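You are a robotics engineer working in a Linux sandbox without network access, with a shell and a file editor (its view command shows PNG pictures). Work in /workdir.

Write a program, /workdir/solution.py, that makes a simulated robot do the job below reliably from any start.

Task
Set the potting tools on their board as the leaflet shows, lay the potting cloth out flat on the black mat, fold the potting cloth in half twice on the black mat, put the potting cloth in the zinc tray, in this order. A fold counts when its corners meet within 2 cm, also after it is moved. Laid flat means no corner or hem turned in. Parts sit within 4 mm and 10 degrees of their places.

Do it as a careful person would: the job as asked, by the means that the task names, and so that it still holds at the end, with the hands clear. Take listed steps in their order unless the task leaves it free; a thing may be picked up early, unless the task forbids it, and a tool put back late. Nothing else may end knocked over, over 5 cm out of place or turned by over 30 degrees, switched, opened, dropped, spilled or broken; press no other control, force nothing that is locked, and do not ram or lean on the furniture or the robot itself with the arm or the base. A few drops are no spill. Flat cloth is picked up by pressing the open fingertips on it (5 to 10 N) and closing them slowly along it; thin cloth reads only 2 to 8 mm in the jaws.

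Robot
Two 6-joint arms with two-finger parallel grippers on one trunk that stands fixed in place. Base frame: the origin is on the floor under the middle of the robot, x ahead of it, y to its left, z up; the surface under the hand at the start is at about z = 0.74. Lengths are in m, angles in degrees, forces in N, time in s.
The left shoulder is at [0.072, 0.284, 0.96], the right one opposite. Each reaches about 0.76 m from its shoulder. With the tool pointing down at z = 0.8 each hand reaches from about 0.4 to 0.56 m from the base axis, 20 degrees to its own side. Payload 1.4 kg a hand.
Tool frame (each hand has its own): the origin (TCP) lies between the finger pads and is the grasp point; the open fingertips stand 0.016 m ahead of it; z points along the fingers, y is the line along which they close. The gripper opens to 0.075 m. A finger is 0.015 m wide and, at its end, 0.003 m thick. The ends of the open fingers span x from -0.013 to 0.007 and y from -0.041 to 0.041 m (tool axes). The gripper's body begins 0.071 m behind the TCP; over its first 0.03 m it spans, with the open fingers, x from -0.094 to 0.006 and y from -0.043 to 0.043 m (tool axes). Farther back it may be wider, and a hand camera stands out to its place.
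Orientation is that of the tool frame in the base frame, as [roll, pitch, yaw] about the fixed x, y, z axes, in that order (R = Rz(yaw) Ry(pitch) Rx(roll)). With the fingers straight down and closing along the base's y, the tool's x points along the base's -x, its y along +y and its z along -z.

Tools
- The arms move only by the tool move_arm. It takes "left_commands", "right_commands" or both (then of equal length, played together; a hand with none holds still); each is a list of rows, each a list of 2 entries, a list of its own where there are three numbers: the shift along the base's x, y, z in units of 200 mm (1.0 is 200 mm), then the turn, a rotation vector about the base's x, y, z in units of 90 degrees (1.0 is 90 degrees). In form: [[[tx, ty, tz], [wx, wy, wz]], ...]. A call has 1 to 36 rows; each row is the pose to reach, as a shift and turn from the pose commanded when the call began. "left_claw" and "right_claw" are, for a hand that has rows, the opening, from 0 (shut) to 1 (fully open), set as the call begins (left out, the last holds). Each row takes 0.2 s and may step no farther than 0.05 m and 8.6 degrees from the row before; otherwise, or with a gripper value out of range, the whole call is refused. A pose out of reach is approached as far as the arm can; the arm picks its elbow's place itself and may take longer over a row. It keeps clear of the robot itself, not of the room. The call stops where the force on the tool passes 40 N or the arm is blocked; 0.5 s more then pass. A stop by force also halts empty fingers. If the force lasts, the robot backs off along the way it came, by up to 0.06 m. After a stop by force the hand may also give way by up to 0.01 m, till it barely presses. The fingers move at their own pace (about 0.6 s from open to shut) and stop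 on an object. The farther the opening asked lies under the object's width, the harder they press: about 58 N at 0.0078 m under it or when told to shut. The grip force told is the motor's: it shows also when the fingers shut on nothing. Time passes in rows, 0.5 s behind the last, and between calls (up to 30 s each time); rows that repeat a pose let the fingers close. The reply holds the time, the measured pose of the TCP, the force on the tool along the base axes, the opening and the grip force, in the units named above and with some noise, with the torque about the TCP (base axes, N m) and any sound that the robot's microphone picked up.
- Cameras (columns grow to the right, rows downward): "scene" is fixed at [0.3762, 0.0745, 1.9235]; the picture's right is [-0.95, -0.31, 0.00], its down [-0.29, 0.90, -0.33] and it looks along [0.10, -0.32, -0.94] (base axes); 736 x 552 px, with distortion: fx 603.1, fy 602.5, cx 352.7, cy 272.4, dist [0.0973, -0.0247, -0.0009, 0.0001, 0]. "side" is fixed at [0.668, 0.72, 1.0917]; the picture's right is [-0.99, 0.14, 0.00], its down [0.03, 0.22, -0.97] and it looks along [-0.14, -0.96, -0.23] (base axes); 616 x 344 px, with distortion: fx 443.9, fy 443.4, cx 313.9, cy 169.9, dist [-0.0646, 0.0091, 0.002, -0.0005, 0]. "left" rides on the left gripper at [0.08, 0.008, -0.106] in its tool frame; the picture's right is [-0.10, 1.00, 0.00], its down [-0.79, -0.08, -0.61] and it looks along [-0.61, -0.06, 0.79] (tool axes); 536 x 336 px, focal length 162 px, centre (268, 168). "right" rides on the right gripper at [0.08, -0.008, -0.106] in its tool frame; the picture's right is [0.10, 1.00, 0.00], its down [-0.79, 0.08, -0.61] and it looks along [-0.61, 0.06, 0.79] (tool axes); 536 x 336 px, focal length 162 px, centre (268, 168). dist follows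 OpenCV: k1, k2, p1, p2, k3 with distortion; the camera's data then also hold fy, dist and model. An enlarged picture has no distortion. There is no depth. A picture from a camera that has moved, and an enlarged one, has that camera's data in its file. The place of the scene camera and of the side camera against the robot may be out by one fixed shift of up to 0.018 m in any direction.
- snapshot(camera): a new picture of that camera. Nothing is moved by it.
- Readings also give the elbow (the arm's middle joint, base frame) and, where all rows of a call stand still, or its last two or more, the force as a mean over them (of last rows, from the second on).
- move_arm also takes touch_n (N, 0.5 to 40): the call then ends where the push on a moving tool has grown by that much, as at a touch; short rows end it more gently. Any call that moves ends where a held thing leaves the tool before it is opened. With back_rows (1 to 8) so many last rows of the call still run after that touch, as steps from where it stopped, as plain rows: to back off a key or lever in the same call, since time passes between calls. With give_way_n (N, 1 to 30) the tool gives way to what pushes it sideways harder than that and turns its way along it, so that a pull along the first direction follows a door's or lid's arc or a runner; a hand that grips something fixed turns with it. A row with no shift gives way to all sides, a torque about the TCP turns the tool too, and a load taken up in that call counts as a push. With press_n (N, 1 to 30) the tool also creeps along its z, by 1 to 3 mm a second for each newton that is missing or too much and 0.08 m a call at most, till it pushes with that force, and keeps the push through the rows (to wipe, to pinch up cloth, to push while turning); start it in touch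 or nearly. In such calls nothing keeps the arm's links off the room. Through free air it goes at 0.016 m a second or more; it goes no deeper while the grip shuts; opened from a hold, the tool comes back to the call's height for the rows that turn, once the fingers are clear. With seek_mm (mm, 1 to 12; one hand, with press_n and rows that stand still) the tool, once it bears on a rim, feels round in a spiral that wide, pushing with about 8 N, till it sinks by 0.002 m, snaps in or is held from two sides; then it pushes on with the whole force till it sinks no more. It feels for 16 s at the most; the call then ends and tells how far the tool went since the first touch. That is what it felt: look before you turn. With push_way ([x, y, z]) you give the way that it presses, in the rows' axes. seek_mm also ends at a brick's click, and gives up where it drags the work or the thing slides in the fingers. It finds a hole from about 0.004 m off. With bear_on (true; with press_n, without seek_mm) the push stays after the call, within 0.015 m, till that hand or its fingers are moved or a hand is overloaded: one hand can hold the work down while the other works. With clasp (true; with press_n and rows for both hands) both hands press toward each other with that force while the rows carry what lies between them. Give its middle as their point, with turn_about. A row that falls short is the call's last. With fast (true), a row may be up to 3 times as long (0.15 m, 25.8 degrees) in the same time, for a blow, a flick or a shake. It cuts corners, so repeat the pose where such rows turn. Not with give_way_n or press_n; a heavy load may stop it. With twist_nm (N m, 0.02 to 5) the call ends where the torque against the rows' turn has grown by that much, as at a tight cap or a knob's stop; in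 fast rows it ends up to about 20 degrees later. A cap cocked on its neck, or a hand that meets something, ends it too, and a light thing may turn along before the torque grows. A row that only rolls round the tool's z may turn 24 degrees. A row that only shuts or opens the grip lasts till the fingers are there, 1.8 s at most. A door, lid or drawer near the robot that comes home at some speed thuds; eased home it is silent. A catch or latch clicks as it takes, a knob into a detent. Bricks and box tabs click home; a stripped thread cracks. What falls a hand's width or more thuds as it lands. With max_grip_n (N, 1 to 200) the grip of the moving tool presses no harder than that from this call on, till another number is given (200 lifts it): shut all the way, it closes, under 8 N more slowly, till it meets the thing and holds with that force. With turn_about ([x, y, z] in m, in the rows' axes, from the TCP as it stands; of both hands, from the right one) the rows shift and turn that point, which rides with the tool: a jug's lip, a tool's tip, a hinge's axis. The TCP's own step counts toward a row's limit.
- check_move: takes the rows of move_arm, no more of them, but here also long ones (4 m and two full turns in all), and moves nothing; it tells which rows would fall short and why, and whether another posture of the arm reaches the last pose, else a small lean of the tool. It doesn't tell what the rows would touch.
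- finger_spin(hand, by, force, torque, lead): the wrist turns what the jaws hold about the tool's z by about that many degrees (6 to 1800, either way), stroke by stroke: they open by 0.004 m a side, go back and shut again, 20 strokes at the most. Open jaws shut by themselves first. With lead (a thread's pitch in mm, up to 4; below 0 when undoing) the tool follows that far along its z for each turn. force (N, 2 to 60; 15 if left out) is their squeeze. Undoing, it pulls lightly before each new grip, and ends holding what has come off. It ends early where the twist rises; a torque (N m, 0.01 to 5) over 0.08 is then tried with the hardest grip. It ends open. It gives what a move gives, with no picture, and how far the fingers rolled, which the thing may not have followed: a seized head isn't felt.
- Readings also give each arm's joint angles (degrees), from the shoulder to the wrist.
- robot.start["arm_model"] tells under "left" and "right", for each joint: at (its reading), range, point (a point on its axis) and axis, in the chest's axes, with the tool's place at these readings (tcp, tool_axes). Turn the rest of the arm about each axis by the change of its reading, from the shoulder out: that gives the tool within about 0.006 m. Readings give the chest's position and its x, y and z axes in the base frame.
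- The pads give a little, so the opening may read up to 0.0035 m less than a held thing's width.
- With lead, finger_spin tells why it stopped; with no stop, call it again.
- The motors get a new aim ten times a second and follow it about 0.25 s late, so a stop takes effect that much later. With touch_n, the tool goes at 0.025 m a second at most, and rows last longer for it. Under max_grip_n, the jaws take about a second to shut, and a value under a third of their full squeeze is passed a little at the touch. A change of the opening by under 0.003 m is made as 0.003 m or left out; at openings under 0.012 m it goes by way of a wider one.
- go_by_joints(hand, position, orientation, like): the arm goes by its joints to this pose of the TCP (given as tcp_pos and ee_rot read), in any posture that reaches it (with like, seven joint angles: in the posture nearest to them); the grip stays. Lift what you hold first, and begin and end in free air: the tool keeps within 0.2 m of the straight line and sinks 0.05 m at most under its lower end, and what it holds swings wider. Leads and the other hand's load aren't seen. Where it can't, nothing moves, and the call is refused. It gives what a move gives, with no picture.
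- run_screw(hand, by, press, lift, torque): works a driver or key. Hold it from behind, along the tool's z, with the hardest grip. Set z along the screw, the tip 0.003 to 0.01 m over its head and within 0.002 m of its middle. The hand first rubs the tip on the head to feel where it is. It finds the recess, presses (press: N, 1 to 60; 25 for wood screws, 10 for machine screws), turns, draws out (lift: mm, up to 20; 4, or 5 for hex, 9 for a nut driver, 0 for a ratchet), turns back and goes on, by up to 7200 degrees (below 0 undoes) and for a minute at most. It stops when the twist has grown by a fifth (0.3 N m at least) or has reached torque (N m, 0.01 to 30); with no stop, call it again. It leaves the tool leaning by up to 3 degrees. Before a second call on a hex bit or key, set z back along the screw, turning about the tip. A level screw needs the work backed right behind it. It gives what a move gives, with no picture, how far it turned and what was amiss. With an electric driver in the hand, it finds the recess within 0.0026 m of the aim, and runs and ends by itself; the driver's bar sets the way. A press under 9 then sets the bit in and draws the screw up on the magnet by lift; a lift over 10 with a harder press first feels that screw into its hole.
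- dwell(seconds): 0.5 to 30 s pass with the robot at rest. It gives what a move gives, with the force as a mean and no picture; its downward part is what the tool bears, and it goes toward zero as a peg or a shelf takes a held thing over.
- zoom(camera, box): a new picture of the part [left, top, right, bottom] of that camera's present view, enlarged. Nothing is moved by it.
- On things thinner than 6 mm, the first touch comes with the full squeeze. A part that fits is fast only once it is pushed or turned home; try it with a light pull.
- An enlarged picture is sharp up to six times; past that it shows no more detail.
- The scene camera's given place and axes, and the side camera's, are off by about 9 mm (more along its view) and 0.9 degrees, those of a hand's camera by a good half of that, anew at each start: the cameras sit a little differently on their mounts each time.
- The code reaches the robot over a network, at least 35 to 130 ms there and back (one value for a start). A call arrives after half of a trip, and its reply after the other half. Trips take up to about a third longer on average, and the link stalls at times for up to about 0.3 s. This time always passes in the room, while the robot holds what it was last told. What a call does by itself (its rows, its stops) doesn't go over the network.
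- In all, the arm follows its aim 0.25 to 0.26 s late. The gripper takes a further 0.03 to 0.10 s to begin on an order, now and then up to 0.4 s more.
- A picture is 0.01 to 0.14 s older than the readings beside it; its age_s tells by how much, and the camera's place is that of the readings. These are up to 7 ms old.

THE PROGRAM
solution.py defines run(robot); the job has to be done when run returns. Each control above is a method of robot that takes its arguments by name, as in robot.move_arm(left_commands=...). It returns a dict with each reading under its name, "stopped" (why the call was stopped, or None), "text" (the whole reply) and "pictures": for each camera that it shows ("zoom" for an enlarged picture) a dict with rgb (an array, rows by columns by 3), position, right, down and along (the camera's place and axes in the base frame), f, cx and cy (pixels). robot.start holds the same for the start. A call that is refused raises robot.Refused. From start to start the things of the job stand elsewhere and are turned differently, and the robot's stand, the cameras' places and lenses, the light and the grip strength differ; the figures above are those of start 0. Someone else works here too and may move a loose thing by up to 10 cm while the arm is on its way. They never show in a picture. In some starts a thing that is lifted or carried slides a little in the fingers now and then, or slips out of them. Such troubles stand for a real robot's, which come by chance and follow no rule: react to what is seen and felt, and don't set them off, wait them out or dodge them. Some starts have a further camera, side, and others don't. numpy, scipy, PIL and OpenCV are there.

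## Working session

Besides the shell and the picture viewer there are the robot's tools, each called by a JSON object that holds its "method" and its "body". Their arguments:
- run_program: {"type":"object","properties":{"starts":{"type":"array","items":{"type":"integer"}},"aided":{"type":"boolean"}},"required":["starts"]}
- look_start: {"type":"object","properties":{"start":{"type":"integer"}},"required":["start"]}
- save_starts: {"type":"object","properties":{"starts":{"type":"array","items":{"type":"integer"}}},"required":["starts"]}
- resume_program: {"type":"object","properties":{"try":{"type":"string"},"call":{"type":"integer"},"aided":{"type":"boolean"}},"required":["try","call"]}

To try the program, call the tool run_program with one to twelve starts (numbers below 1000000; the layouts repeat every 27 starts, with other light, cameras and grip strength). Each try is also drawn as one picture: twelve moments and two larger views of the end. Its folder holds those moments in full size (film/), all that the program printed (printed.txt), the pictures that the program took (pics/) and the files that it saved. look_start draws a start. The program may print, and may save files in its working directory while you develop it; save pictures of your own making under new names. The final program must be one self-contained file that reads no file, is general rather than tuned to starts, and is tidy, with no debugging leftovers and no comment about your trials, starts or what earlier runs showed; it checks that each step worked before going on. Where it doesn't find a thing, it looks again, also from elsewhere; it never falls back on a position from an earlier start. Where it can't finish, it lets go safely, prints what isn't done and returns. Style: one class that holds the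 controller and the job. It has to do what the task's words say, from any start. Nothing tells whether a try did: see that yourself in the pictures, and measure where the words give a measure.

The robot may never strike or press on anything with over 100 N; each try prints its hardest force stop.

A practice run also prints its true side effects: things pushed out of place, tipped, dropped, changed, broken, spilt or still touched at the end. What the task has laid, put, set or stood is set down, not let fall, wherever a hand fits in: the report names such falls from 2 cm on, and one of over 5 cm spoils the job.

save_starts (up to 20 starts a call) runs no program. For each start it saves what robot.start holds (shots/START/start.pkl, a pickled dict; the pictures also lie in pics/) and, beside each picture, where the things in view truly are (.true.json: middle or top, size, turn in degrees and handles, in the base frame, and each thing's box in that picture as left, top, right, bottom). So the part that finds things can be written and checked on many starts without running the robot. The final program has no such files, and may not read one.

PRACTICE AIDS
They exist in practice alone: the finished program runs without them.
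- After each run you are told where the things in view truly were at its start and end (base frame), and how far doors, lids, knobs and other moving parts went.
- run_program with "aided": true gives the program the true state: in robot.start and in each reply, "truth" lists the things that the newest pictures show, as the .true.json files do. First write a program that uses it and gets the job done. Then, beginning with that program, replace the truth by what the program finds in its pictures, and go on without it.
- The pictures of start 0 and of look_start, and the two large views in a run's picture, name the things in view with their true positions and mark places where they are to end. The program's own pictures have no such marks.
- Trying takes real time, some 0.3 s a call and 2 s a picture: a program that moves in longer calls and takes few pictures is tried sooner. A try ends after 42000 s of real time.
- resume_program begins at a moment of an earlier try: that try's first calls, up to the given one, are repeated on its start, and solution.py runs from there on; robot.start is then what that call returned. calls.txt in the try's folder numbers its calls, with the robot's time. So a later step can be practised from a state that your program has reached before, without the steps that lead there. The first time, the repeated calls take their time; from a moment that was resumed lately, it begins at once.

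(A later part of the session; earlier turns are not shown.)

View /workdir/tmp/m.png

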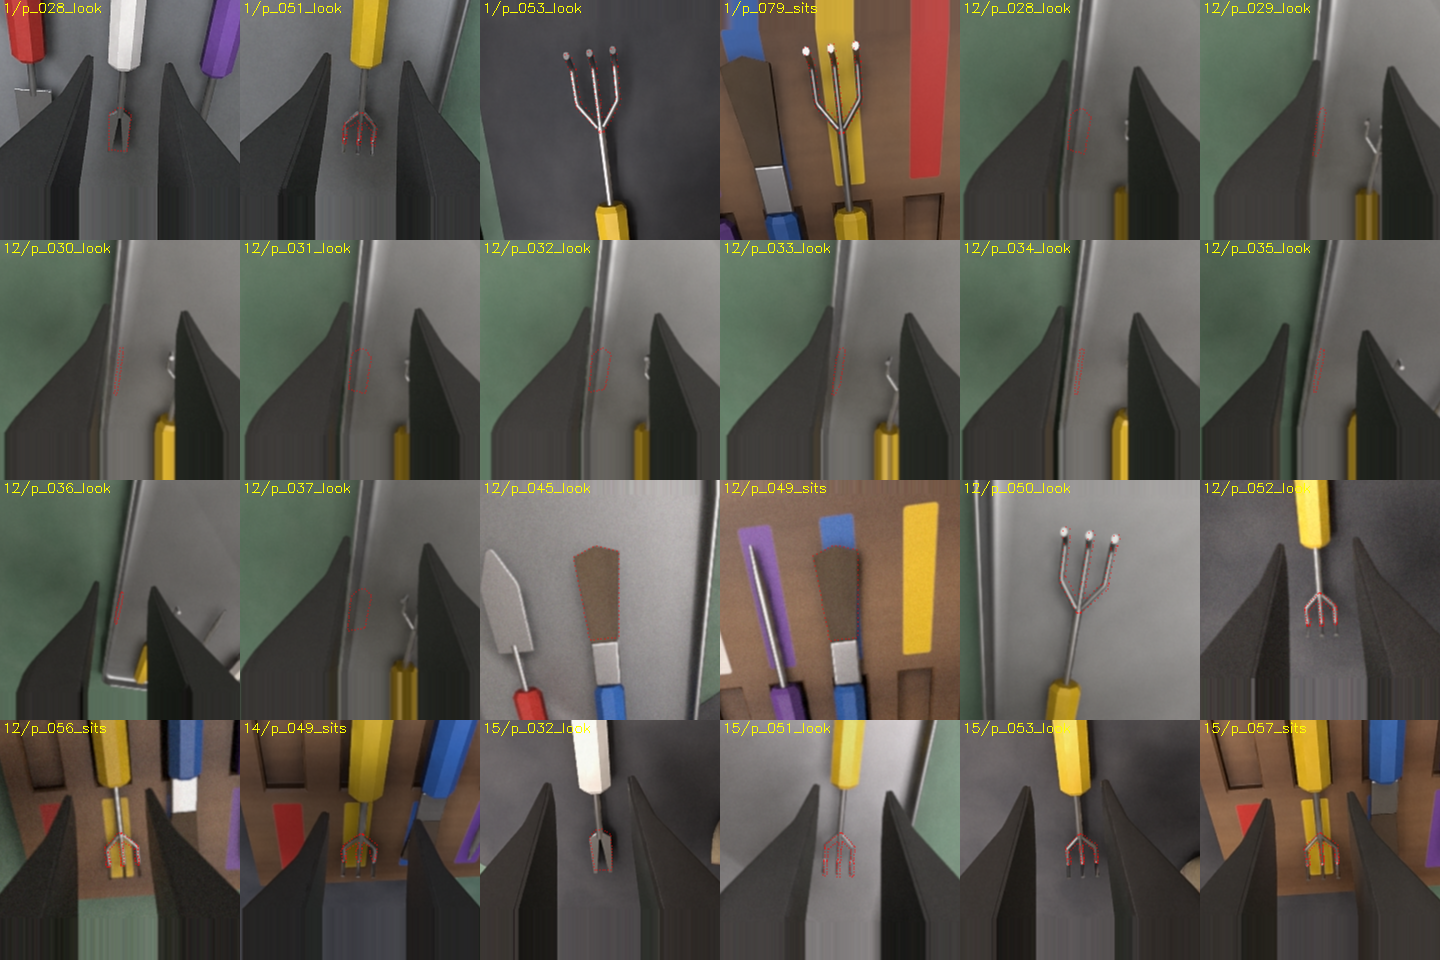

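```bash
cd /workdir && python3 - <<'E'
from ed import *
sub('src/b_vision.py','''    "any": ((-4.0, 4.0), (-4.0, 4.0), (0.0, 9.0), 0.1),
''','')
f='src/f_items.py'
sub(f,'NS(colour="any", points=points)','NS(colour=head_colour, points=points)')
between(f,'def roll_scores','def squashed','''def rolled(angle):
    return pose(turn([angle, 0, 0]))


def roll_scores(cam, item, T):
    """How sharply the outline of a tool's blade shows for each of the ways in which the tool may lie."""
    scores = []
    for P in (T @ rolled(k * math.pi / 4) for k in item.eighths):
        edges, poses = silhouette(cam, P, item.blade, 0.001), poses_round(P, T[:3, :3], [0, 0, 0.02, 0.002, 0, 0], [0, 0, 0.004, 0.001, 0, 0])
        inner, outer = (sample(cam.image, project(cam, placed(poses, np.vstack([e.points + depth * e.normals for e in edges]))))
                        for depth in (-DD, DD))
        scores.append(FF(np.linalg.norm((inner - outer) / (inner + outer + 60), axis=2)).mean(1).max())
    return np.array(scores)


''')
E
cat > t60.py <<'E'
exec(open('t59.py').read().split("if __name__")[0])
S=[]
for f in sorted(glob.glob('runs/033*/p_*_look.pkl')+glob.glob('runs/033*/p_*_sits.pkl')):
    d=pickle.load(open(f,'rb'));it=next(i for i in KIT if i.name==d['item'])
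    if it.upright or len(it.eighths)<2 or norm((true_item(it,d['truth'])-d['P'])[:2,3])>.022: continue
    c,d=pload(f);del c.tones;S.append((c,it,d['P'],d['truth'][NAMES[it.name]]['tilt']>20))
for DD in (.0004,.0007):
  for n,FF in (('sqrt',np.sqrt),('lin',lambda x:x),('sat.1',lambda x:x/(x+.1))):
    R={}
    for c,it,P,t in S:
        s=roll_scores(c,it,P);R.setdefault((it.name,t),[]).append(round(100*math.log(s[0]/s[1:7].max())))
    print(DD,n,{k[0][-5:]+'*'*k[1]:(sorted(v)[:3],int(np.median(v))) for k,v in R.items()})
E
python3 t60.py
```

```text
0.0004 sqrt {' fork': ([8, 9, 14], 18), 'brush': ([-9, 4, 5], 19), ' rake': ([0, 2, 5], 12), 'spade': ([19, 48, 48], 64), ' rake*': ([-40, -30, -10], -30)}
0.0004 lin {' fork': ([4, 6, 12], 25), 'brush': ([-11, 0, 1], 30), ' rake': ([-3, 0, 1], 16), 'spade': ([20, 56, 61], 93), ' rake*': ([-63, -48, -12], -48)}
0.0004 sat.1 {' fork': ([4, 10, 20], 23), 'brush': ([-10, 5, 6], 19), ' rake': ([2, 3, 4], 13), 'spade': ([28, 49, 50], 68), ' rake*': ([-41, -37, -11], -37)}
0.0007 sqrt {' fork': ([-3, 0, 7], 17), 'brush': ([-9, 3, 4], 19), ' rake': ([-2, 1, 2], 12), 'spade': ([21, 42, 42], 58), ' rake*': ([-37, -22, -11], -22)}
0.0007 lin {' fork': ([-15, -3, 9], 21), 'brush': ([-15, 1, 2], 26), ' rake': ([-7, -2, 1], 17), 'spade': ([22, 52, 60], 79), ' rake*': ([-61, -42, -16], -42)}
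0.0007 sat.1 {' fork': ([-3, 6, 8], 18), 'brush': ([-6, 4, 6], 14), ' rake': ([1, 3, 5], 14), 'spade': ([30, 38, 43], 57), ' rake*': ([-39, -25, -11], -25)}
```

```bash
cd /workdir && python3 - <<'E'
from ed import *
f='src/f_items.py'
sub(f,'(-DD, DD))','(-0.0004, 0.0004))')
sub(f,'''        scores.append(FF(np.linalg.norm((inner - outer) / (inner + outer + 60), axis=2)).mean(1).max())
''','''        step = np.linalg.norm((inner - outer) / (inner + outer + 60), axis=2)
        scores.append((step / (step + 0.1)).mean(1).max())
''')
between(f,'def fit_from_afar','STAND_OFF, LIFT_Z','''def fit_from_afar(cam, item, T):
    """Fits an item that rests at about this pose, and tells which way it points."""
    spread = np.array([1e-4, 1e-4, 1e-4 if item.upright and stands(T) else 0.05, 0.003, 0.003, 1e-4])
    fit = fit_item(cam, item, T, spread)
    fit = fit_item(cam, item, item.pointed(cam, fit.pose) if stands(T) else fit.pose, spread)
    if item.parts[0].colour == "pale":
        fit.quality = 0.6 * fit.quality + 0.4 * pale_bar(cam, fit.pose[None])[0]
    return fit


def seek_item(cam, item, ground, known, toppled=False):
    """Seeks an item over the ground (n x 3) where it may be; gives its fit, or None. A round one keeps its known heading."""
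    colour, base = item.parts[0].colour, TOPPLED if toppled else np.eye(3)
    places = ground + (item.width / 2 if toppled else item.rest) * UP
    if len(places):
        places = places[sample(likeness(cam, colour), project(cam, places + item.parts[0].points.mean(0) * (not toppled))[None])[0] > 0.4]
    if not len(places):
        return None
    yaws = np.arange(0, 360, 20) if toppled else [0] if item.upright else np.arange(-90, 90, 7.5)
    poses = level_poses(places, heading(known[:, 0]) + np.radians(yaws), base)
    groups = [poses]
    if colour == "pale":
        groups, poses = [], poses[np.argsort(-pale_bar(cam, poses))[:600]]
        while len(poses) and len(groups) < 4:
            near = np.linalg.norm(poses[:, :3, 3] - poses[0, :3, 3], axis=1) < 0.035
            groups, poses = groups + [poses[near][:12]], poses[~near]
    steps = [0, 0, 0.35 if toppled else 0.14 * (not item.upright), 0.004, 0.004, 0]
    return max((fit_from_afar(cam, item, match_item(cam, item, group, steps)) for group in groups), key=lambda fit: fit.quality)


def better(fit, other):
    """The better of two fits of an item, either of which may be None; it takes more to believe that it has toppled."""
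    return max((f for f in (fit, other) if f), key=lambda f: f.quality + 0.06 * stands(f.pose), default=None)


''')
f='src/k_items.py'
between(f,'        seen = item.name in self.poses\n','    def look_in_hand','''        seen = item.name in self.poses and item.name not in self.upset
        known = self.poses.pop(item.name, pose(self.poses.get("squeeze bottle", self.tray)[:3, :3], self.tray[:3, 3]))
        first = {TRAY_Z: self.tray, BOARD_Z: self.board}.get(float(self.floor_under(known[:3, 3])), known)[:3, 3]
        best = seek_item(area(first)[0], item, box_grid(known[:2, 3], (0.008, 0.008), 0.004, known[2, 3] - item.rest), known) if seen else None
        if best and (best.quality < .6 or norm((best.pose - known)[:3, 3]) > .004): log('   stay', item.name, '%.2f' % best.quality, np.round((best.pose - known)[:3, 3] * 1e3), round(math.degrees(wrap(heading(best.pose[:, 0]) - heading(known[:, 0])))), dev_miss(self, item, best.pose))  # DEV
        if best is None or best.quality < (0.3 if item.name in self.seated else 0.47):
            tiles = apply(self.table_frame(), box_grid((0.1, 0), (0.15, 0.72), 0.33))
            taken = [s for name, parts in self.item_solids().items() for s in parts if name in areas["found"] | self.seated]
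            taken += [solid(P, (0, 0, 1), 0.02) for name, P in self.decoys if name == item.name]
            for middle in [first, *sorted(tiles, key=lambda p: norm(p - known[:3, 3]))]:
                cam, places = area(middle)
                places = places[np.min([distance_to(s, places) for s in taken] + [np.ones(len(places))], 0) > 0.006]
                best = better(best, seek_item(cam, item, places, known))
                if item.upright and item.name in self.handled:
                    best = better(best, seek_item(cam, item, places, known, toppled=True))
                log('   seek', item.name, best and '%.2f %s' % (best.quality, stands(best.pose)), dev_miss(self, item, best and best.pose)); dev_area(self, cam, item, places, best)  # DEV
                if best and best.quality > 0.56:
                    break
            if best is None or best.quality < 0.42:
                self.decoys = [d for d in self.decoys if d[0] != item.name]
                return
        self.poses[item.name] = best.pose
        areas["found"].add(item.name)

    def review(self, items=KIT):
        """Looks over the whole table: board, tray, free ground, and which items are in their seats."""
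        self.park()
        cam = self.picture("scene")
        self.track_furniture(cam)
        areas = {"found": set()}
        for item in sorted(items, key=lambda item: {"grey": 0, "pale": 2}.get(item.parts[0].colour, 1)):
            self.locate(item, areas)
            shift, twist = pose_change(self.board @ item.seat, self.poses.get(item.name, self.tray))
            if norm(shift) < (0.007 if item.name in self.seated else 0.003) and norm(twist) < 0.14 and (item.upright or item.name not in self.upset):
                self.seated.add(item.name)
                self.upset.pop(item.name, None)
                self.poses[item.name] = self.board @ item.seat
            else:
                self.seated.discard(item.name)
        self.map_ground(cam)

    def look_at_item(self, hand, item, P):
        """An item's pose as a hand's camera sees it near where it is expected, or None; and the picture."""
        for reach in (0.005, 0.014):
            cam = self.zoom_on(hand, apply(P, item.bulk)[:, None] + box_corners([0, 0, 0], 3 * reach + 0.003))
            fit = spot_item(cam, item, P, [0.004, 0.004, 0.002 if item.upright and stands(P) else 9 * reach, reach, reach, 0.002])
            log('   look', hand, '%.2f %.2f' % (fit.quality, fit.share), np.round((fit.pose - P)[:3, 3] * 1e3, 1), dev_miss(self, item, fit.pose)); dev_pic(self, 'look', cam, item, fit.pose)  # DEV
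            if fit.quality > (0.45 if item.parts[0].colour == "pale" else 0.34):
                return nudged(P, fit.v * [0, 0, 1, 1, 1, 1]), cam
        return None, cam

    def check_roll(self, hand, item, P, cam):
        """Notes whether the item in a picture lies rolled over; in doubt the hand looks at its blade from both sides too."""
        eighths, here = 0, self.where(hand)
        if not item.upright and item.blade.parts:
            scores = roll_scores(cam, item, P)
            if item.name in self.upset or scores[1:7].max() > 0.97 * scores[0]:
                views = np.array([P @ rolled(angle) @ inverse(P) @ here for angle in (0.55, -0.55)])
                for T in views[self.pose_quality(hand, views, item.opening, (OTHER[hand],))[1] > 0.01]:
                    self.follow({hand: [T]}, 0.03, still=3)
                    seen, cam = self.look_at_item(hand, item, P)
                    scores += 0.0 if seen is None else roll_scores(cam, item, seen)
                    self.follow({hand: [here]}, 0.03, still=0)
                eighths = item.eighths[scores.argmax() * (scores.max() > 1.03 * scores[0])]
                log('   roll', eighths, np.round(scores * 100), dev_miss(self, item, P))  # DEV
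        self.upset.pop(item.name, None)
        if eighths or not stands(P):
            self.upset[item.name] = shifted(rolled(-0.66 * np.sign(eighths)), 0.002 * UP) if eighths else pose(turn([0, 0.19, 0]), 0.003 * UP)

''')
sub(f,'''        return fit.quality > 0.36 and norm(miss[0, :2]) < 0.005 and miss[0, 2] < 0.004 and norm(miss[1]) < 0.12
''','''        if fit.quality < 0.36 or norm(miss[0, :2]) > 0.005 or miss[0, 2] > 0.004 or norm(miss[1]) > 0.12:
            return False
        self.check_roll(hand, item, fit.pose, cam)
        return item.name not in self.upset
''')
between(f,'    def plan_move(','    # ------------------------------------------------------------ moving a tool','''    def plan_move(self, item, holder=None, grasp=None, relay_cost=2.0):
        """The best next move of an item: into its seat, or to a place from where it can be brought there; or None.

        An item that is known to be upset is set down so turned that it comes to rest nearer to the right way up."""
        P, seat, righting = self.poses[item.name], self.board @ item.seat, self.upset.get(item.name)
        if not stands(P):
            righting = pose(turn([0, 0.19, 0]), 0.003 * UP)
        grasps = grasp[None] if holder else item.grasps if stands(P) else item.raising
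        takes = {h: self.best_tilts(h, item, P, grasps) for h in HANDS} if holder is None else {holder: (np.zeros(1), P[None])}
        gives = {h: self.best_tilts(h, item, seat, item.grasps, 50) for h in HANDS}
        moves = []

        def least():
            return min([m.cost for m in moves] + [50])

        def consider(hand, k, target, cost, final):
            if cost < least():
                way, more = self.plan_lift(hand, item, takes[hand][1][k], target, grasps[k])
                moves.append(NS(hand=hand, grasp=grasps[k], start=takes[hand][1][k], target=target, way=way, final=final,
                                righting=righting, cost=cost + more))

        for hand, (cost, _) in takes.items() if righting is None else ():
            more, ends = gives[hand] if holder is None else self.best_tilts(hand, item, seat, grasps, 50)
            for k in np.argsort(cost + more)[:8]:
                consider(hand, k, ends[k], (cost + more)[k], True)
        S, ground = self.relay_places(item)
        tipped = S if righting is None else S @ righting
        for first, second in [(a, b) for a in takes for b in HANDS if len(S) and takes[a][0].min() + gives[b][0].min() + relay_cost < least()]:
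            i, a = self.easiest_grasps(first, tipped, grasps, *takes[first][::-1])
            k, b = self.easiest_grasps(second, S, item.grasps, *gives[second][::-1])
            order = np.argsort(a + b + ground)
            order = order[np.sort(np.unique(S[order, :2, 3].round(3), axis=0, return_index=True)[1])][:60]
            cost = (relay_cost + ground[order] + takes[first][0][i[order]] + gives[second][0][k[order]]
                    + self.access_cost(first, item, tipped[order], grasps[i[order]]) + self.access_cost(second, item, S[order], item.grasps[k[order]]))
            for c, n in sorted(zip(cost, order))[:6]:
                if c < least():
                    consider(first, i[n], tipped[n], c + self.plan_lift(second, item, S[n], gives[second][1][k[n]], item.grasps[k[n]])[1], False)
        return min((m for m in moves if m.cost < 50), key=lambda m: m.cost, default=None)

''')
E
sed -n '/def holds/,$p' src/k_items.py | head -5
```

```text
    def holds(self, hand, item):
        return abs(self.gap(hand) - item.width + 0.003) < 0.008

    def back_off(self, hand, T):
        """Draws the open hand back from a tool pose and up."""
```

```bash
cd /workdir && python3 - <<'E'
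from ed import *
f='src/k_items.py'
sub(f,'seen = item.name in self.poses and item.name not in self.upset','seen = item.name in self.poses and stands(self.poses[item.name])')
sub(f,'(0.3 if item.name in self.seated else 0.47):','(0.3 if item.name in self.seated else 1.0 if item.name in self.handled else 0.47):')
sub(f,' and (item.upright or item.name not in self.upset):',' and item.name not in self.rolls:')
sub(f,'''                self.upset.pop(item.name, None)
                self.poses''','''                self.poses''')
between(f,'    def check_roll','    def look_in_hand','''    def check_roll(self, hand, item, P, cam):
        """Notes by how many eighths the tool in a picture lies rolled over; in doubt the hand looks from both sides as well."""
        if item.upright or not item.blade.parts:
            return self.rolls.pop(item.name, None)
        scores, here = roll_scores(cam, item, P), self.where(hand)
        if self.rolls.pop(item.name, None) is not None or scores[1:7].max() > 0.97 * scores[0]:
            views = np.array([P @ rolled(angle) @ inverse(P) @ here for angle in (0.55, -0.55)])
            for T in views[self.pose_quality(hand, views, item.opening)[1] > 0.01]:
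                self.follow({hand: [T]}, 0.03, still=3)
                seen, cam = self.look_at_item(hand, item, P)
                scores += 0.0 if seen is None else roll_scores(cam, item, seen)
                self.follow({hand: [here]}, 0.03, still=0)
            if scores.max() > 1.03 * scores[0]:
                self.rolls[item.name] = item.eighths[scores.argmax()]
            log('   roll', self.rolls.get(item.name), np.round(scores * 100), dev_miss(self, item, P))  # DEV
        return None

''')
sub(f,'return item.name not in self.upset','return item.name not in self.rolls')
sub(f,'''        An item that is known to be upset is set down so turned that it comes to rest nearer to the right way up."""
        P, seat, righting = self.poses[item.name], self.board @ item.seat, self.upset.get(item.name)
        if not stands(P):
            righting = pose(turn([0, 0.19, 0]), 0.003 * UP)
''','''        An item that has toppled or rolled over is set down so turned that it comes to rest nearer to the right way up."""
        P, seat, roll = self.poses[item.name], self.board @ item.seat, np.sign(self.rolls.get(item.name, 0))
        righting = shifted(rolled(-0.66 * roll), 0.002 * UP) if roll else None if stands(P) else NEARLY_RAISED
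''')
sub(f,'''way=way, final=final,
                                righting=righting, cost=cost + more))''','''way=way, final=final, cost=cost + more))''')
sub('src/f_items.py','TOPPLED = turn([0, math.pi / 2, 0])','TOPPLED, NEARLY_RAISED = turn([0, math.pi / 2, 0]), pose(turn([0, 0.19, 0]), 0.003 * UP)')
sub(f,'            P = self.look_at_item(hand, item)\n','            P, cam = self.look_at_item(hand, item, self.poses[item.name])\n')
sub(f,'''                break
        near = T @ pose(''','''                break
        self.check_roll(hand, item, P, cam)
        self.handled.add(item.name)
        near = T @ pose(''')
sub(f,'''        self.work_jaws([hand], item.opening)
        self.back_off(hand, T)
        return None
''','''        self.lose_item(hand, item, T)
        return None
''')
between(f,'    def back_off','    def feel_floor','''    def lose_item(self, hand, item, T):
        """Opens the hand and draws it back from a tool pose; how the item lies is no longer known."""
        P = self.poses[item.name]
        self.poses[item.name] = flat_pose(*P[:2, 3], float(self.floor_under(P[:3, 3])) + item.rest, heading(P[:, 0]))
        if not item.upright:
            self.rolls[item.name] = 0
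        self.work_jaws([hand], item.opening)
        self.follow({hand: [T @ STAND_OFF, self.hover_over(hand, T)]}, 0.03, still=0)

''')
between(f,'    def lower_item',None,'''    def lower_item(self, hand, item, T):
        """Lowers the held item until it rests; tells whether it came down as far as this tool pose."""
        above = shifted(T, (0.018 if item.upright else 0.012) * UP)
        self.follow({hand: [above]}, 0.015)
        if self.holds(hand, item):
            self.settle(hand, above, 0.0012, 5)
        if self.holds(hand, item):
            self.follow({hand: [shifted(T, -0.005 * UP)]}, 0.007, free=False, still=2)
        log('   down', np.round(pose_change(T, self.where(hand)) * [[1e3], [57.3]], 1).tolist(), self.reading[hand + '_ft_force'])  # DEV
        left = self.where(hand)[:3, 3] - T[:3, 3]
        return left[2] < 0.0055 if item.upright else left[2] < 0.0025 or (left[2] < 0.007 and norm(left[:2]) < 0.0025)

    def deliver(self, item, move, grasp):
        """Carries the held item where the move takes it and sets it down; gives the move made, or None if the item is lost on the way."""
        hand, ways = move.hand, [(move.way[:1], 0.015, 1), (move.way[1:], 0.04, 4)]
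        for attempt in range(9):
            for way, step, still in ways:
                if self.holds(hand, item):
                    self.follow({hand: way}, step, still=still)
            if not self.holds(hand, item):
                break
            grasp, target = self.look_in_hand(hand, item, grasp), move.target
            seat = self.look_at_seat(hand, item) if move.final else self.board @ item.seat
            if seat is not None or attempt == 8:
                target = target if seat is None else seat @ inverse(self.board @ item.seat) @ target
                if (self.lower_item(hand, item, target @ grasp) or not move.final or attempt == 8) and self.holds(hand, item):
                    self.release(hand, item, target, target @ grasp, move.final)
                    return move
            ways = [([shifted(target @ grasp, 0.025 * UP)], 0.015, 3)]
            if seat is None or attempt % 3 == 2:
                self.poses[item.name] = self.where(hand) @ inverse(grasp)
                self.track_furniture(self.picture("scene"))
                move = self.plan_move(item, hand, grasp) or NS(**{**vars(move), "way": move.way[-1:]})
                ways.append((move.way, 0.03, 4))
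        log('   LOST', self.gap(hand))  # DEV
        self.poses[item.name] = self.where(hand) @ inverse(grasp)
        self.lose_item(hand, item, self.where(hand))
        return None

    def release(self, hand, item, target, T, final):
        """Lets the item slide home between the loosened fingers, then opens them and draws them back."""
        for gap in (item.width + 0.001, item.opening)[item.upright:]:
            self.work_jaws([hand], gap)
        self.poses[item.name] = flat_pose(*target[:3, 3], heading(target[:, 0]))
        self.follow({hand: [T @ pose(p=-0.02 * UP)]}, 0.01, still=0)
        self.follow({hand: [T @ STAND_OFF]}, 0.025, still=3 * final)
        if final and self.sits_well(hand, item):
            self.seated.add(item.name)
        elif item.name in self.rolls and not final:
            self.rolls[item.name] = 0
        self.follow({hand: [self.hover_over(hand, T)]}, 0.03, still=0)

    def bring_item(self, item):
        """Brings an item into its seat, by way of places on the table where no one grasp serves from end to end."""
        for relays in range(6):
            move = self.plan_move(item, relay_cost=2.0 + 2 * relays) if item.name in self.poses else None
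            log('MOVE', item.name, move and dev_move(move), 't %.0f' % self.reading['clock'])  # DEV
            if move is None:
                break
            self.park([OTHER[move.hand]])
            roll, grasp = self.rolls.get(item.name), self.pick_item(item, move)
            if grasp is not None and (roll or item.name in self.rolls):
                self.poses[item.name] = self.where(move.hand) @ inverse(grasp)
                move = self.plan_move(item, move.hand, grasp) or move
            move = None if grasp is None else self.deliver(item, move, grasp)
            if move is None or move.final:
                break
        log('=====', item.name, item.name in self.seated, dev_seat(self, item))  # DEV

    def set_tools(self):
        """Seats the items in the order of the leaflet's steps; tells whether all of them are in their seats."""
        tries = {item.name: 0 for item in KIT}
        while True:
            self.review([item for item in KIT if tries[item.name] < 7])
            waiting = [item for item in KIT if item.name not in self.seated and tries[item.name] < 7]
            if not waiting:
                return len(self.seated) == len(KIT)
            item = min(waiting, key=lambda item: (item.step + 2 * max(tries[item.name] - 4, 0), tries[item.name]))
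            tries[item.name] += 1
            self.bring_item(item)
''')
sub('src/g_arms.py','self.poses, self.seated, self.decoys = {}, set(), []','self.poses, self.rolls, self.handled, self.seated, self.decoys = {}, {}, set(), set(), []')
sub('src/g_arms.py','''            stopped = self.reading["stopped"]
''','''            stopped = self.reading["stopped"] or ("blocked" if shortfall(self.reading) > 0.03 else None)
''')
sub('src/a_geom.py','''# ---------------------------------------------------------------- cameras''','''def shortfall(reply):
    """How far, by the robot's own account, a move falls short of its rows."""
    return max(map(float, re.findall(r"short by ([0-9.]+) m", reply["text"])), default=0.0)


# ---------------------------------------------------------------- cameras''')
between('src/h_plan.py','''        try:
            text = self.robot.check_move''',None,'''        try:
            return shortfall(self.robot.check_move(**rows)) < 0.004
        except self.robot.Refused:
            return True
''')
sub('exp/devhead.py',"if k!='check_move' and 'short'","if 'short'")
sub('exp/devhead.py',"vars(j).setdefault('decoys',[])","vars(j).setdefault('rolls',{});vars(j).setdefault('handled',set())")
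open('exp/ilib.py','a').write('''def dev_area(j,cam,it,places,best):
    if it.name in j.handled and best: k=getattr(j,'keep',0);j.keep=1;dev_pic(j,'area',cam,it,best.pose);j.keep=k
''')
E
grep -rn "short" runs/035_start*/calls.txt | head -3 | cut -c1-300; grep -rhn "impassable" runs/*/dev.txt | head -2
```

```text
(no output)
```

```bash
cd /workdir && wc -l src/*.py exp/*.py | tail -50 && cat mk.sh && cat ed.py && cat dev.py
```

```text
   211 src/a_geom.py
   256 src/b_vision.py
   107 src/c_body.py
   102 src/d_space.py
   189 src/e_cloth_vision.py
   317 src/f_items.py
   270 src/g_arms.py
   175 src/h_plan.py
   431 src/k_items.py
   161 src/m_room.py
   442 src/p_cloth.py
   198 src/q_fold.py
    35 exp/base.py
     8 exp/c0.py
     9 exp/c1.py
    16 exp/c2.py
    14 exp/c3.py
    26 exp/c4.py
    19 exp/c5.py
    11 exp/c6.py
    17 exp/c7.py
    26 exp/cal2.py
    16 exp/calib.py
    63 exp/clib.py
    21 exp/d1.py
    16 exp/d2.py
    21 exp/d3.py
    53 exp/devhead.py
     9 exp/e1.py
    14 exp/e2.py
    22 exp/e3.py
    11 exp/e4.py
     7 exp/e5.py
    15 exp/fric.py
    15 exp/g2.py
    33 exp/geo.py
     9 exp/i1.py
    20 exp/i2.py
    21 exp/ilib.py
    22 exp/k1.py
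    24 exp/m1.py
     6 exp/p1.py
    77 exp/plib.py
    34 exp/q1.py
     2 exp/q2.py
    42 exp/q3.py
    29 exp/s1.py
  3642 total
#!/bin/bash
cd /workdir; cat src/[a-y]_*.py exp/devhead.py $(for n in "$@"; do echo exp/$n.py; done) > solution.py
def sub(f,a,b,n=1):
    s=open('/workdir/'+f).read();assert s.count(a)>=1 and (n==0 or s.count(a)==n),(f,s.count(a),a[:60]);open('/workdir/'+f,'w').write(s.replace(a,b))
def between(f,a,b,new):
    s=open('/workdir/'+f).read();i=s.index(a);k=len(s) if b is None else s.index(b,i);open('/workdir/'+f,'w').write(s[:i]+new+s[k:])
import json,glob,sys,os,pickle
from PIL import Image
_src=''.join(open(f).read() for f in sorted(glob.glob('/workdir/src/[a-y]_*.py')));open('/workdir/tmp/_all.py','w').write(_src);exec(compile(_src,'/workdir/tmp/_all.py','exec'))
from tr import *
from tools_m import montage
np.set_printoptions(precision=4,suppress=True,linewidth=160)
def load(png):
    d=json.load(open(png[:-4]+'.json')); d['rgb']=np.array(Image.open(png).convert('RGB')); return camera_of(d)
def save(name,im): Image.fromarray(np.asarray(im).astype(np.uint8)).save(name)
def ortho(cam,T,x0,x1,y0,y1,res):
    xs=np.arange(x0,x1,res)+res/2; ys=np.arange(y1,y0,-res)-res/2
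    X,Y=np.meshgrid(xs,ys); return sample(cam.rgb,project(cam,apply(T,np.stack([X,Y,0*X],-1))))

def last(n=1):
    d=sorted(glob.glob('/workdir/runs/*'));k=sorted(set(os.path.basename(x)[:3] for x in d))[-n]
    return [x for x in d if os.path.basename(x).startswith(k)]
def cam_from(d,gain=None):
    c=NS(**d);develop(c,colour_gain(c.rgb) if gain is None else gain)
    return cover(c,d['covered']) if 'covered' in d else c
def dots(im,px,col=(0,255,255),r=0):
    for u in np.reshape(px,(-1,2)): cv2.circle(im,tuple(np.clip(np.round(u),-9999,9999).astype(int).tolist()),r,col,-1)
def draw_view(rgb,v,truth=None,text=True):
    im=np.ascontiguousarray(rgb[::-1]);H=im.shape[0]
    def px(p): q=(np.asarray(p)[:2]-v.origin)/PLAN_STEP;return int(q[0]),int(H-1-q[1])
    for c in v.corners:
        col=(0,255,0) if c.own>.5 else (255,128,0) if c.own>.1 else (0,128,255)
        for s in c.sides: cv2.line(im,px(c.tip),px(c.tip+.03*s),col,1)
        if text: cv2.putText(im,'%.1f s%.2f %d%d a%d'%(c.own,c.stripes,*c.insets,np.degrees(c.angle)),px(c.tip+[-.05,.006]),0,.42,col if c.own>.1 else (120,220,255),1)
    if truth is not None:
        for k,p in enumerate(truth): cv2.circle(im,px(p),3,(255,0,255),-1)
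    return im
```

```bash
cd /workdir && cat src/g_arms.py
```

```text
class PottingJob:
    """Drives the two arms through the whole job."""

    def __init__(self, robot):
        self.robot = robot
        self.reading = robot.start
        self.errors = {h: np.zeros(len(ERROR_SPREAD)) for h in HANDS}
        self.band = {h: np.tile(FRICTION_BAND, (2, 1)) for h in HANDS}
        self.aim = {h: self.motor_angles(h) for h in HANDS}
        self.sense = {h: np.zeros(6) for h in HANDS}
        self.aim_lost = dict.fromkeys(HANDS, True)
        self.gains = {name: colour_gain(p["rgb"]) for name, p in robot.start["pictures"].items()}
        self.scene, self.scene_pose = camera_of(robot.start["pictures"]["scene"]), None
        self.mat = self.board = self.tray = None
        self.poses, self.rolls, self.handled, self.seated, self.decoys = {}, {}, set(), set(), []
        self.ground, self.heap, self.homes = None, [], {}

    # ------------------------------------------------------------ moving

    def motor_angles(self, hand):
        return solve_arm(hand, read_pose(self.reading, hand))[0]

    def where(self, hand):
        return true_pose(hand, self.errors[hand], self.motor_angles(hand), self.sense[hand])

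    def gap(self, hand):
        return self.reading[hand + "_finger_gap"]

    def angles_for(self, hand, T):
        """Motor angles that put the tool at these true poses, backlash aside, and their slack."""
        q, slack = solve_arm(hand, pose(p=-self.errors[hand][16:19]) @ T)
        q = q - joint_errors(self.errors[hand], q, 0.0)
        return q, np.minimum(slack + 0.07 * (slack > 0), np.minimum(q - JOINT_LOW, JOINT_HIGH - q).min(-1))

    def aims_along(self, hand, path):
        """Motor aims that lead each joint along a path through its friction band and backlash."""
        anchor, sense = self.motor_angles(hand), self.sense[hand].copy()
        play = self.errors[hand][6:12]
        lag = self.aim[hand] - anchor
        anchor = anchor + play * sense
        aims, senses = [], []
        for q in path:
            moving = np.abs(q - anchor) > 0.0015
            way = np.sign(q - anchor)
            band = np.where(way > 0, *self.band[hand]) * friction_load(q)
            stuck = np.clip(lag * way, band, 1.6 * band) if len(path) == 1 else band
            lag, sense, anchor = np.where(moving, way * stuck, lag), np.where(moving, way, sense), np.where(moving, q, anchor)
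            aims.append(np.clip(anchor - play * sense + lag, JOINT_LOW, JOINT_HIGH))
            senses.append(sense)
        return aims, senses

    def regain_aim(self, hand):
        """Aims the motors where they stand: a stop or a pressing move leaves their aim unknown."""
        self.aim[hand], self.aim_lost[hand] = self.motor_angles(hand), False
        try:
            self.reading = self.robot.go_by_joints(hand=hand, position=self.reading[hand + "_tcp_pos"], like=self.reading[hand + "_joint angles"],
                                                   orientation=self.reading[hand + "_ee_rot"])
        except self.robot.Refused:
            self.aim_lost[hand] = True

    def next_rows(self, goals, stretch):
        """Takes as many motor aims off the list as make one call; gives the rows and the last aims."""
        last = {h: self.aim[h] for h in goals[0]}
        origins = {h: tool_pose(h, q) for h, q in last.items()}
        rows, before = {h: [] for h in last}, {h: np.zeros((2, 3)) for h in last}
        for _ in range(36):
            for parts in itertools.count(1):
                aims = {h: q + (goals[0][h] - q) / parts for h, q in last.items()}
                row = {h: pose_change(origins[h], tool_pose(h, q)) for h, q in aims.items()}
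                if all((np.linalg.norm(row[h] - before[h], axis=1) <= stretch * ROW_LIMITS).all() for h in last):
                    break
            last, before = aims, row
            for h in last:
                rows[h].append((row[h] / ROW_UNITS[:, None]).tolist())
            if parts == 1:
                goals.pop(0)
            if not goals or max(norm(r[1]) for r in row.values()) > 2.4:
                break
        return rows, last

    def play(self, paths, claws=None, still=1, free=False, **options):
        """Runs joint paths of one or both hands together; returns why it was stopped, or None."""
        for h in paths:
            if self.aim_lost[h] and "press_n" not in options:
                self.regain_aim(h)
        plans = {h: self.aims_along(h, p) for h, p in paths.items()}
        goals = [{h: plans[h][0][min(i, len(p) - 1)] for h, p in paths.items()} for i in range(max(map(len, paths.values())) + still)]
        start, stopped = {h: self.motor_angles(h) for h in paths}, None
        while goals and not stopped:
            rows, aims = self.next_rows(goals, 3 if options.get("fast") else 1)
            call = {h + "_commands": r for h, r in rows.items()}
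            call.update({h + "_claw": float(np.clip(gap / FULL_GAP, 0, 1)) for h, gap in (claws or {}).items()})
            self.reading, claws = self.robot.move_arm(**call, **options), None
            self.aim.update(aims)
            stopped = self.reading["stopped"] or ("blocked" if shortfall(self.reading) > 0.03 else None)
        for h in paths:
            q, sense = self.motor_angles(h), plans[h][1][-1]
            self.aim_lost[h] = bool(stopped or "press_n" in options or self.aim_lost[h])
            moved = np.abs(q - start[h]) > 0.003
            self.sense[h] = np.where(moved, np.sign(q - start[h]) if stopped else sense, self.sense[h])
            if free and still and not self.aim_lost[h]:
                self.learn_friction(h, [start[h], *paths[h]], sense)
        return stopped

    def learn_friction(self, hand, path, sense):
        """Follows how far each joint trails its aim, up and down, after it has moved slowly through free air."""
        q = self.motor_angles(hand)
        slow = ((q - path[0]) * sense > 0.006) & (np.abs(path[-1] - path[-2]) < 0.06)
        seen = np.clip((self.aim[hand] - q) * sense / friction_load(q), 0.2 * FRICTION_BAND, 2.2 * FRICTION_BAND)
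        self.band[hand] += 0.25 * np.array([slow & (sense > 0), slow & (sense < 0)]) * (seen - self.band[hand])

    def line(self, hand, goal, step=0.04, start=None):
        """Joint path of a straight move, one entry for each 0.2 s."""
        start = self.where(hand) if start is None else start
        count = math.ceil(max(norm(goal[:3, 3] - start[:3, 3]) / step, norm(turn_of(inverse(start) @ goal)) / 0.13, 1e-9))
        return list(self.angles_for(hand, np.array([blend(start, goal, (i + 1) / count) for i in range(count)]))[0])

    def swing(self, hand, goal, start=None):
        """Joint path with all joints turning evenly to these motor angles."""
        start = self.motor_angles(hand) if start is None else start
        poses = [tool_pose(hand, start + (goal - start) * s) for s in np.linspace(0, 1, 9)]
        steps = [inverse(A) @ B for A, B in zip(poses, poses[1:])]
        count = math.ceil(8 * max(max(norm(S[:3, 3]) / 0.045, norm(turn_of(S)) / 0.136) for S in steps) + 1e-9)
        return [start + (goal - start) * (i + 1) / count for i in range(count)]

    def settle(self, hand, goal, within=0.0012, tries=4):
        """Nudges the tool until it rests at a pose, its height less strictly."""
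        for _ in range(tries):
            shift, twist = pose_change(self.where(hand), goal)
            if (norm(shift * [1, 1, 0.4]) < within and norm(twist) < 0.02) or self.play({hand: [self.angles_for(hand, goal)[0]]}):
                break

    def set_jaws(self, hand, gap, rows=3, **options):
        return self.play({hand: [self.motor_angles(hand) + self.errors[hand][6:12] * self.sense[hand]]}, {hand: gap}, rows - 1, **options)

    # ------------------------------------------------------------ looking

    def picture(self, name, box=None):
        """A developed picture with the camera at its best known pose and the robot blanked out."""
        if box is None:
            cam = camera_of(self.robot.snapshot(camera=name)["pictures"][name])
            if self.gains.get(name) is None:
                self.gains[name] = colour_gain(cam.rgb)
        else:
            cam = camera_of(self.robot.zoom(camera=name, box=[int(round(b)) for b in box])["pictures"]["zoom"])
        if name in HANDS:
            cam.angles, cam.sense = solve_arm(name, cam.T @ inverse(MOUNT[name]))[0], self.sense[name].copy()
            cam.T = true_pose(name, self.errors[name], cam.angles, cam.sense) @ true_mount(name, self.errors[name])
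        elif self.scene_pose is not None:
            cam.T = self.scene_pose
        gain = self.gains[name]
        return cover(develop(cam, np.ones(3) if gain is None else gain), self.robot_mask(cam, name))

    def robot_mask(self, cam, name):
        mask = np.zeros(cam.rgb.shape[:2], np.uint8)
        paint_hull(mask, cam, box_corners(*PLATFORM))
        for hand in HANDS:
            T = cam.T @ inverse(true_mount(hand, self.errors[hand])) if hand == name else self.where(hand)
            for block in hand_blocks(self.gap(hand)):
                paint_hull(mask, cam, apply(T, block))
            if hand != name:
                joints = np.vstack([SHOULDER[hand] - 0.08 * UP, arm_joints(hand, self.motor_angles(hand))])
                for a, b in zip(joints, joints[1:]):
                    paint_hull(mask, cam, np.vstack([box_corners(a, 0.035), box_corners(b, 0.035)]))
        return cv2.dilate(mask, np.ones((5, 5), np.uint8))

    def survey(self):
        """Finds mat, board and tray in the scene camera and fits that camera's pose to them."""
        cam = self.picture("scene")
        mat, board = find_mat(cam)[0], find_board(cam)[0]

        def views(v):
            c, b = moved_camera(cam, nudged(cam.T, v)), slid(board, v[9:])
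            return [(c, slid(mat, v[6:9]), MAT_EDGES, None), (c, b, lambda: board_edges(c, b), None)]

        fit = fit_outlines(views, [0.015] * 3 + [0.012] * 3 + [0.02, 0.02, 0.05] * 2, (8, 5, 3, 2))
        self.scene_pose, self.mat, self.board = nudged(cam.T, fit.v), slid(mat, fit.v[6:9]), slid(board, fit.v[9:])
        self.tray = find_tray(moved_camera(cam, self.scene_pose))[0]
        return fit

    def sight_landmarks(self, hand, cam, reaches):
        """Fits the pose of a hand's camera to the mat and the board."""
        T = true_pose(hand, self.errors[hand], cam.angles, cam.sense) @ true_mount(hand, self.errors[hand])

        def views(v):
            c = moved_camera(cam, nudged(T, v))
            return [(c, self.mat, MAT_EDGES, None), (c, self.board, lambda: board_edges(c, self.board), None)]

        fit = fit_outlines(views, np.repeat([0.06, 0.02], 3), reaches)
        return NS(hand=hand, angles=cam.angles, sense=cam.sense, covariance=fit.covariance, from_mat=inverse(self.mat) @ nudged(T, fit.v))

    def calibration_poses(self, hand, count):
        """Well spread postures, high over the table, from which the hand camera sees the mat's edges."""
        rng = np.random.default_rng(0)
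        rim = apply(self.mat, MAT_EDGES[0].points[::6])
        options = []
        for _ in range(1500):
            p = np.r_[self.mat[:2, 3] + rng.uniform(-0.42, 0.42, 2), rng.uniform(0.94, 1.02)]
            out = heading(p - SHOULDER[hand])
            T = pose(hand_axes(out + rng.uniform(-1.6, 1.6), rng.uniform(0, 0.7), out + rng.uniform(-1.2, 1.2)), p)
            q, slack = solve_arm(hand, T)
            if slack < 0.1 or p[0] < 0.27 or SIDE[hand] * p[1] < -0.2 or abs(out) > 1.3 or not self.clear_of_leaflet(p, 0.14):
                continue
            v = apply(inverse(T @ MOUNT[hand]), rim)
            n = v[:, :2] / np.maximum(v[:, 2:], 1e-3)
            seen = (np.abs(n[:, 0]) < 1.6) & (np.abs(n[:, 1]) < 1.0) & ((n[:, 1] < -0.1) | (np.abs(n[:, 0]) > 0.8))
            options.append((seen.mean(), q))
        options = np.array([q for _, q in sorted(options, key=lambda o: -o[0])[:max(3 * count, len(options) // 2)]])
        chosen, scale = [options[0]], np.array([1.5, 1.5, 1.0, 1.0, 1.5, 0.6])
        while len(chosen) < count:
            chosen.append(options[np.min([np.linalg.norm((options - c) * scale, axis=1) for c in chosen], 0).argmax()])
        route = [min(chosen, key=lambda q: q[0])]
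        while len(route) < count:
            route.append(min((q for q in chosen if not any(q is r for r in route)), key=lambda q: np.abs(q - route[-1]).max()))
        return route

    def clear_of_leaflet(self, p, margin):
        return True if self.board is None else (apply(inverse(self.table_frame()), p)[0] < 0.27 - margin + 0.05)

    def table_frame(self):
        """The mat's pose turned so that its x points from the robot toward the back of the table."""
        across = unit(self.board[:2, 3] - self.tray[:2, 3])
        yaw = heading(self.mat[:, 0])
        yaw += round(wrap(heading(across) - math.pi / 2 - yaw) / (math.pi / 2)) * math.pi / 2
        return flat_pose(*self.mat[:3, 3], yaw)

    def fit_arms(self, sightings, tips):
        """Fits both arms' errors and the place of the surveyed table to the hand cameras' poses and fingertip pixels."""
        size = len(ERROR_SPREAD)
        spread = np.r_[ERROR_SPREAD, ERROR_SPREAD, 0.025, 0.025, 0.02]
        noise = np.diag([0.004 ** 2] * 3 + [0.001 ** 2] * 3)
        whiten = [np.linalg.inv(np.linalg.cholesky(s.covariance + noise)) for s in sightings]

        def misses(w):
            errors, mat = dict(zip(HANDS, (w * spread)[:-3].reshape(2, size))), slid(self.mat, (w * spread)[-3:])
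            mounts = {h: true_mount(h, errors[h]) for h in HANDS}
            out = [(project(NS(T=mounts[h], **HAND_LENS), TIP_CORNERS) - tips[h]).ravel() / 0.3 for h in HANDS]
            for s, W in zip(sightings, whiten):
                model = true_pose(s.hand, errors[s.hand], s.angles, s.sense) @ mounts[s.hand]
                out.append(W @ pose_change(mat @ s.from_mat, model)[::-1].ravel())
            return np.concatenate([w] + [miss / (1 + miss @ miss / 40) ** 0.35 for miss in out])

        start = np.r_[self.errors["left"], self.errors["right"], 0, 0, 0] / spread
        result = optimize.least_squares(misses, start, method="lm", xtol=1e-4, ftol=1e-4)
        v = result.x * spread
        move = slid(self.mat, v[-3:]) @ inverse(self.mat)
        self.errors = dict(zip(HANDS, v[:-3].reshape(2, size)))
        self.scene_pose, self.mat, self.board, self.tray = (move @ T for T in (self.scene_pose, self.mat, self.board, self.tray))
        self.tip_miss = result.fun[len(spread):len(spread) + 8] * 0.3  # DEV
        return np.linalg.norm(result.fun[len(spread) + 8:].reshape(-1, 6), axis=1)

    def calibrate(self):
        """Each hand looks at the table from several postures; that gives its arm's errors and the scene camera's."""
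        views = {hand: [] for hand in HANDS}
        for hand in HANDS:
            for q in self.calibration_poses(hand, 9):
                self.play({hand: self.swing(hand, q)}, still=4, free=True)
                views[hand].append(self.picture(hand))
            self.park([hand])
            self.gains[hand] = np.median([g for g in (colour_gain(cam.rgb) for cam in views[hand]) if g is not None], 0)
            for cam in views[hand]:
                cover(develop(cam, self.gains[hand]), cam.covered)
        tips = {hand: fingertip_pixels(hand, views[hand]) for hand in HANDS}
        for reaches in ((30, 20, 12, 7, 4, 2), (8, 4, 2)):
            sightings = [self.sight_landmarks(hand, cam, reaches) for hand in HANDS for cam in views[hand]]
            misses = self.fit_arms(sightings, tips)
        self.sightings = sightings  # DEV
        return misses
```

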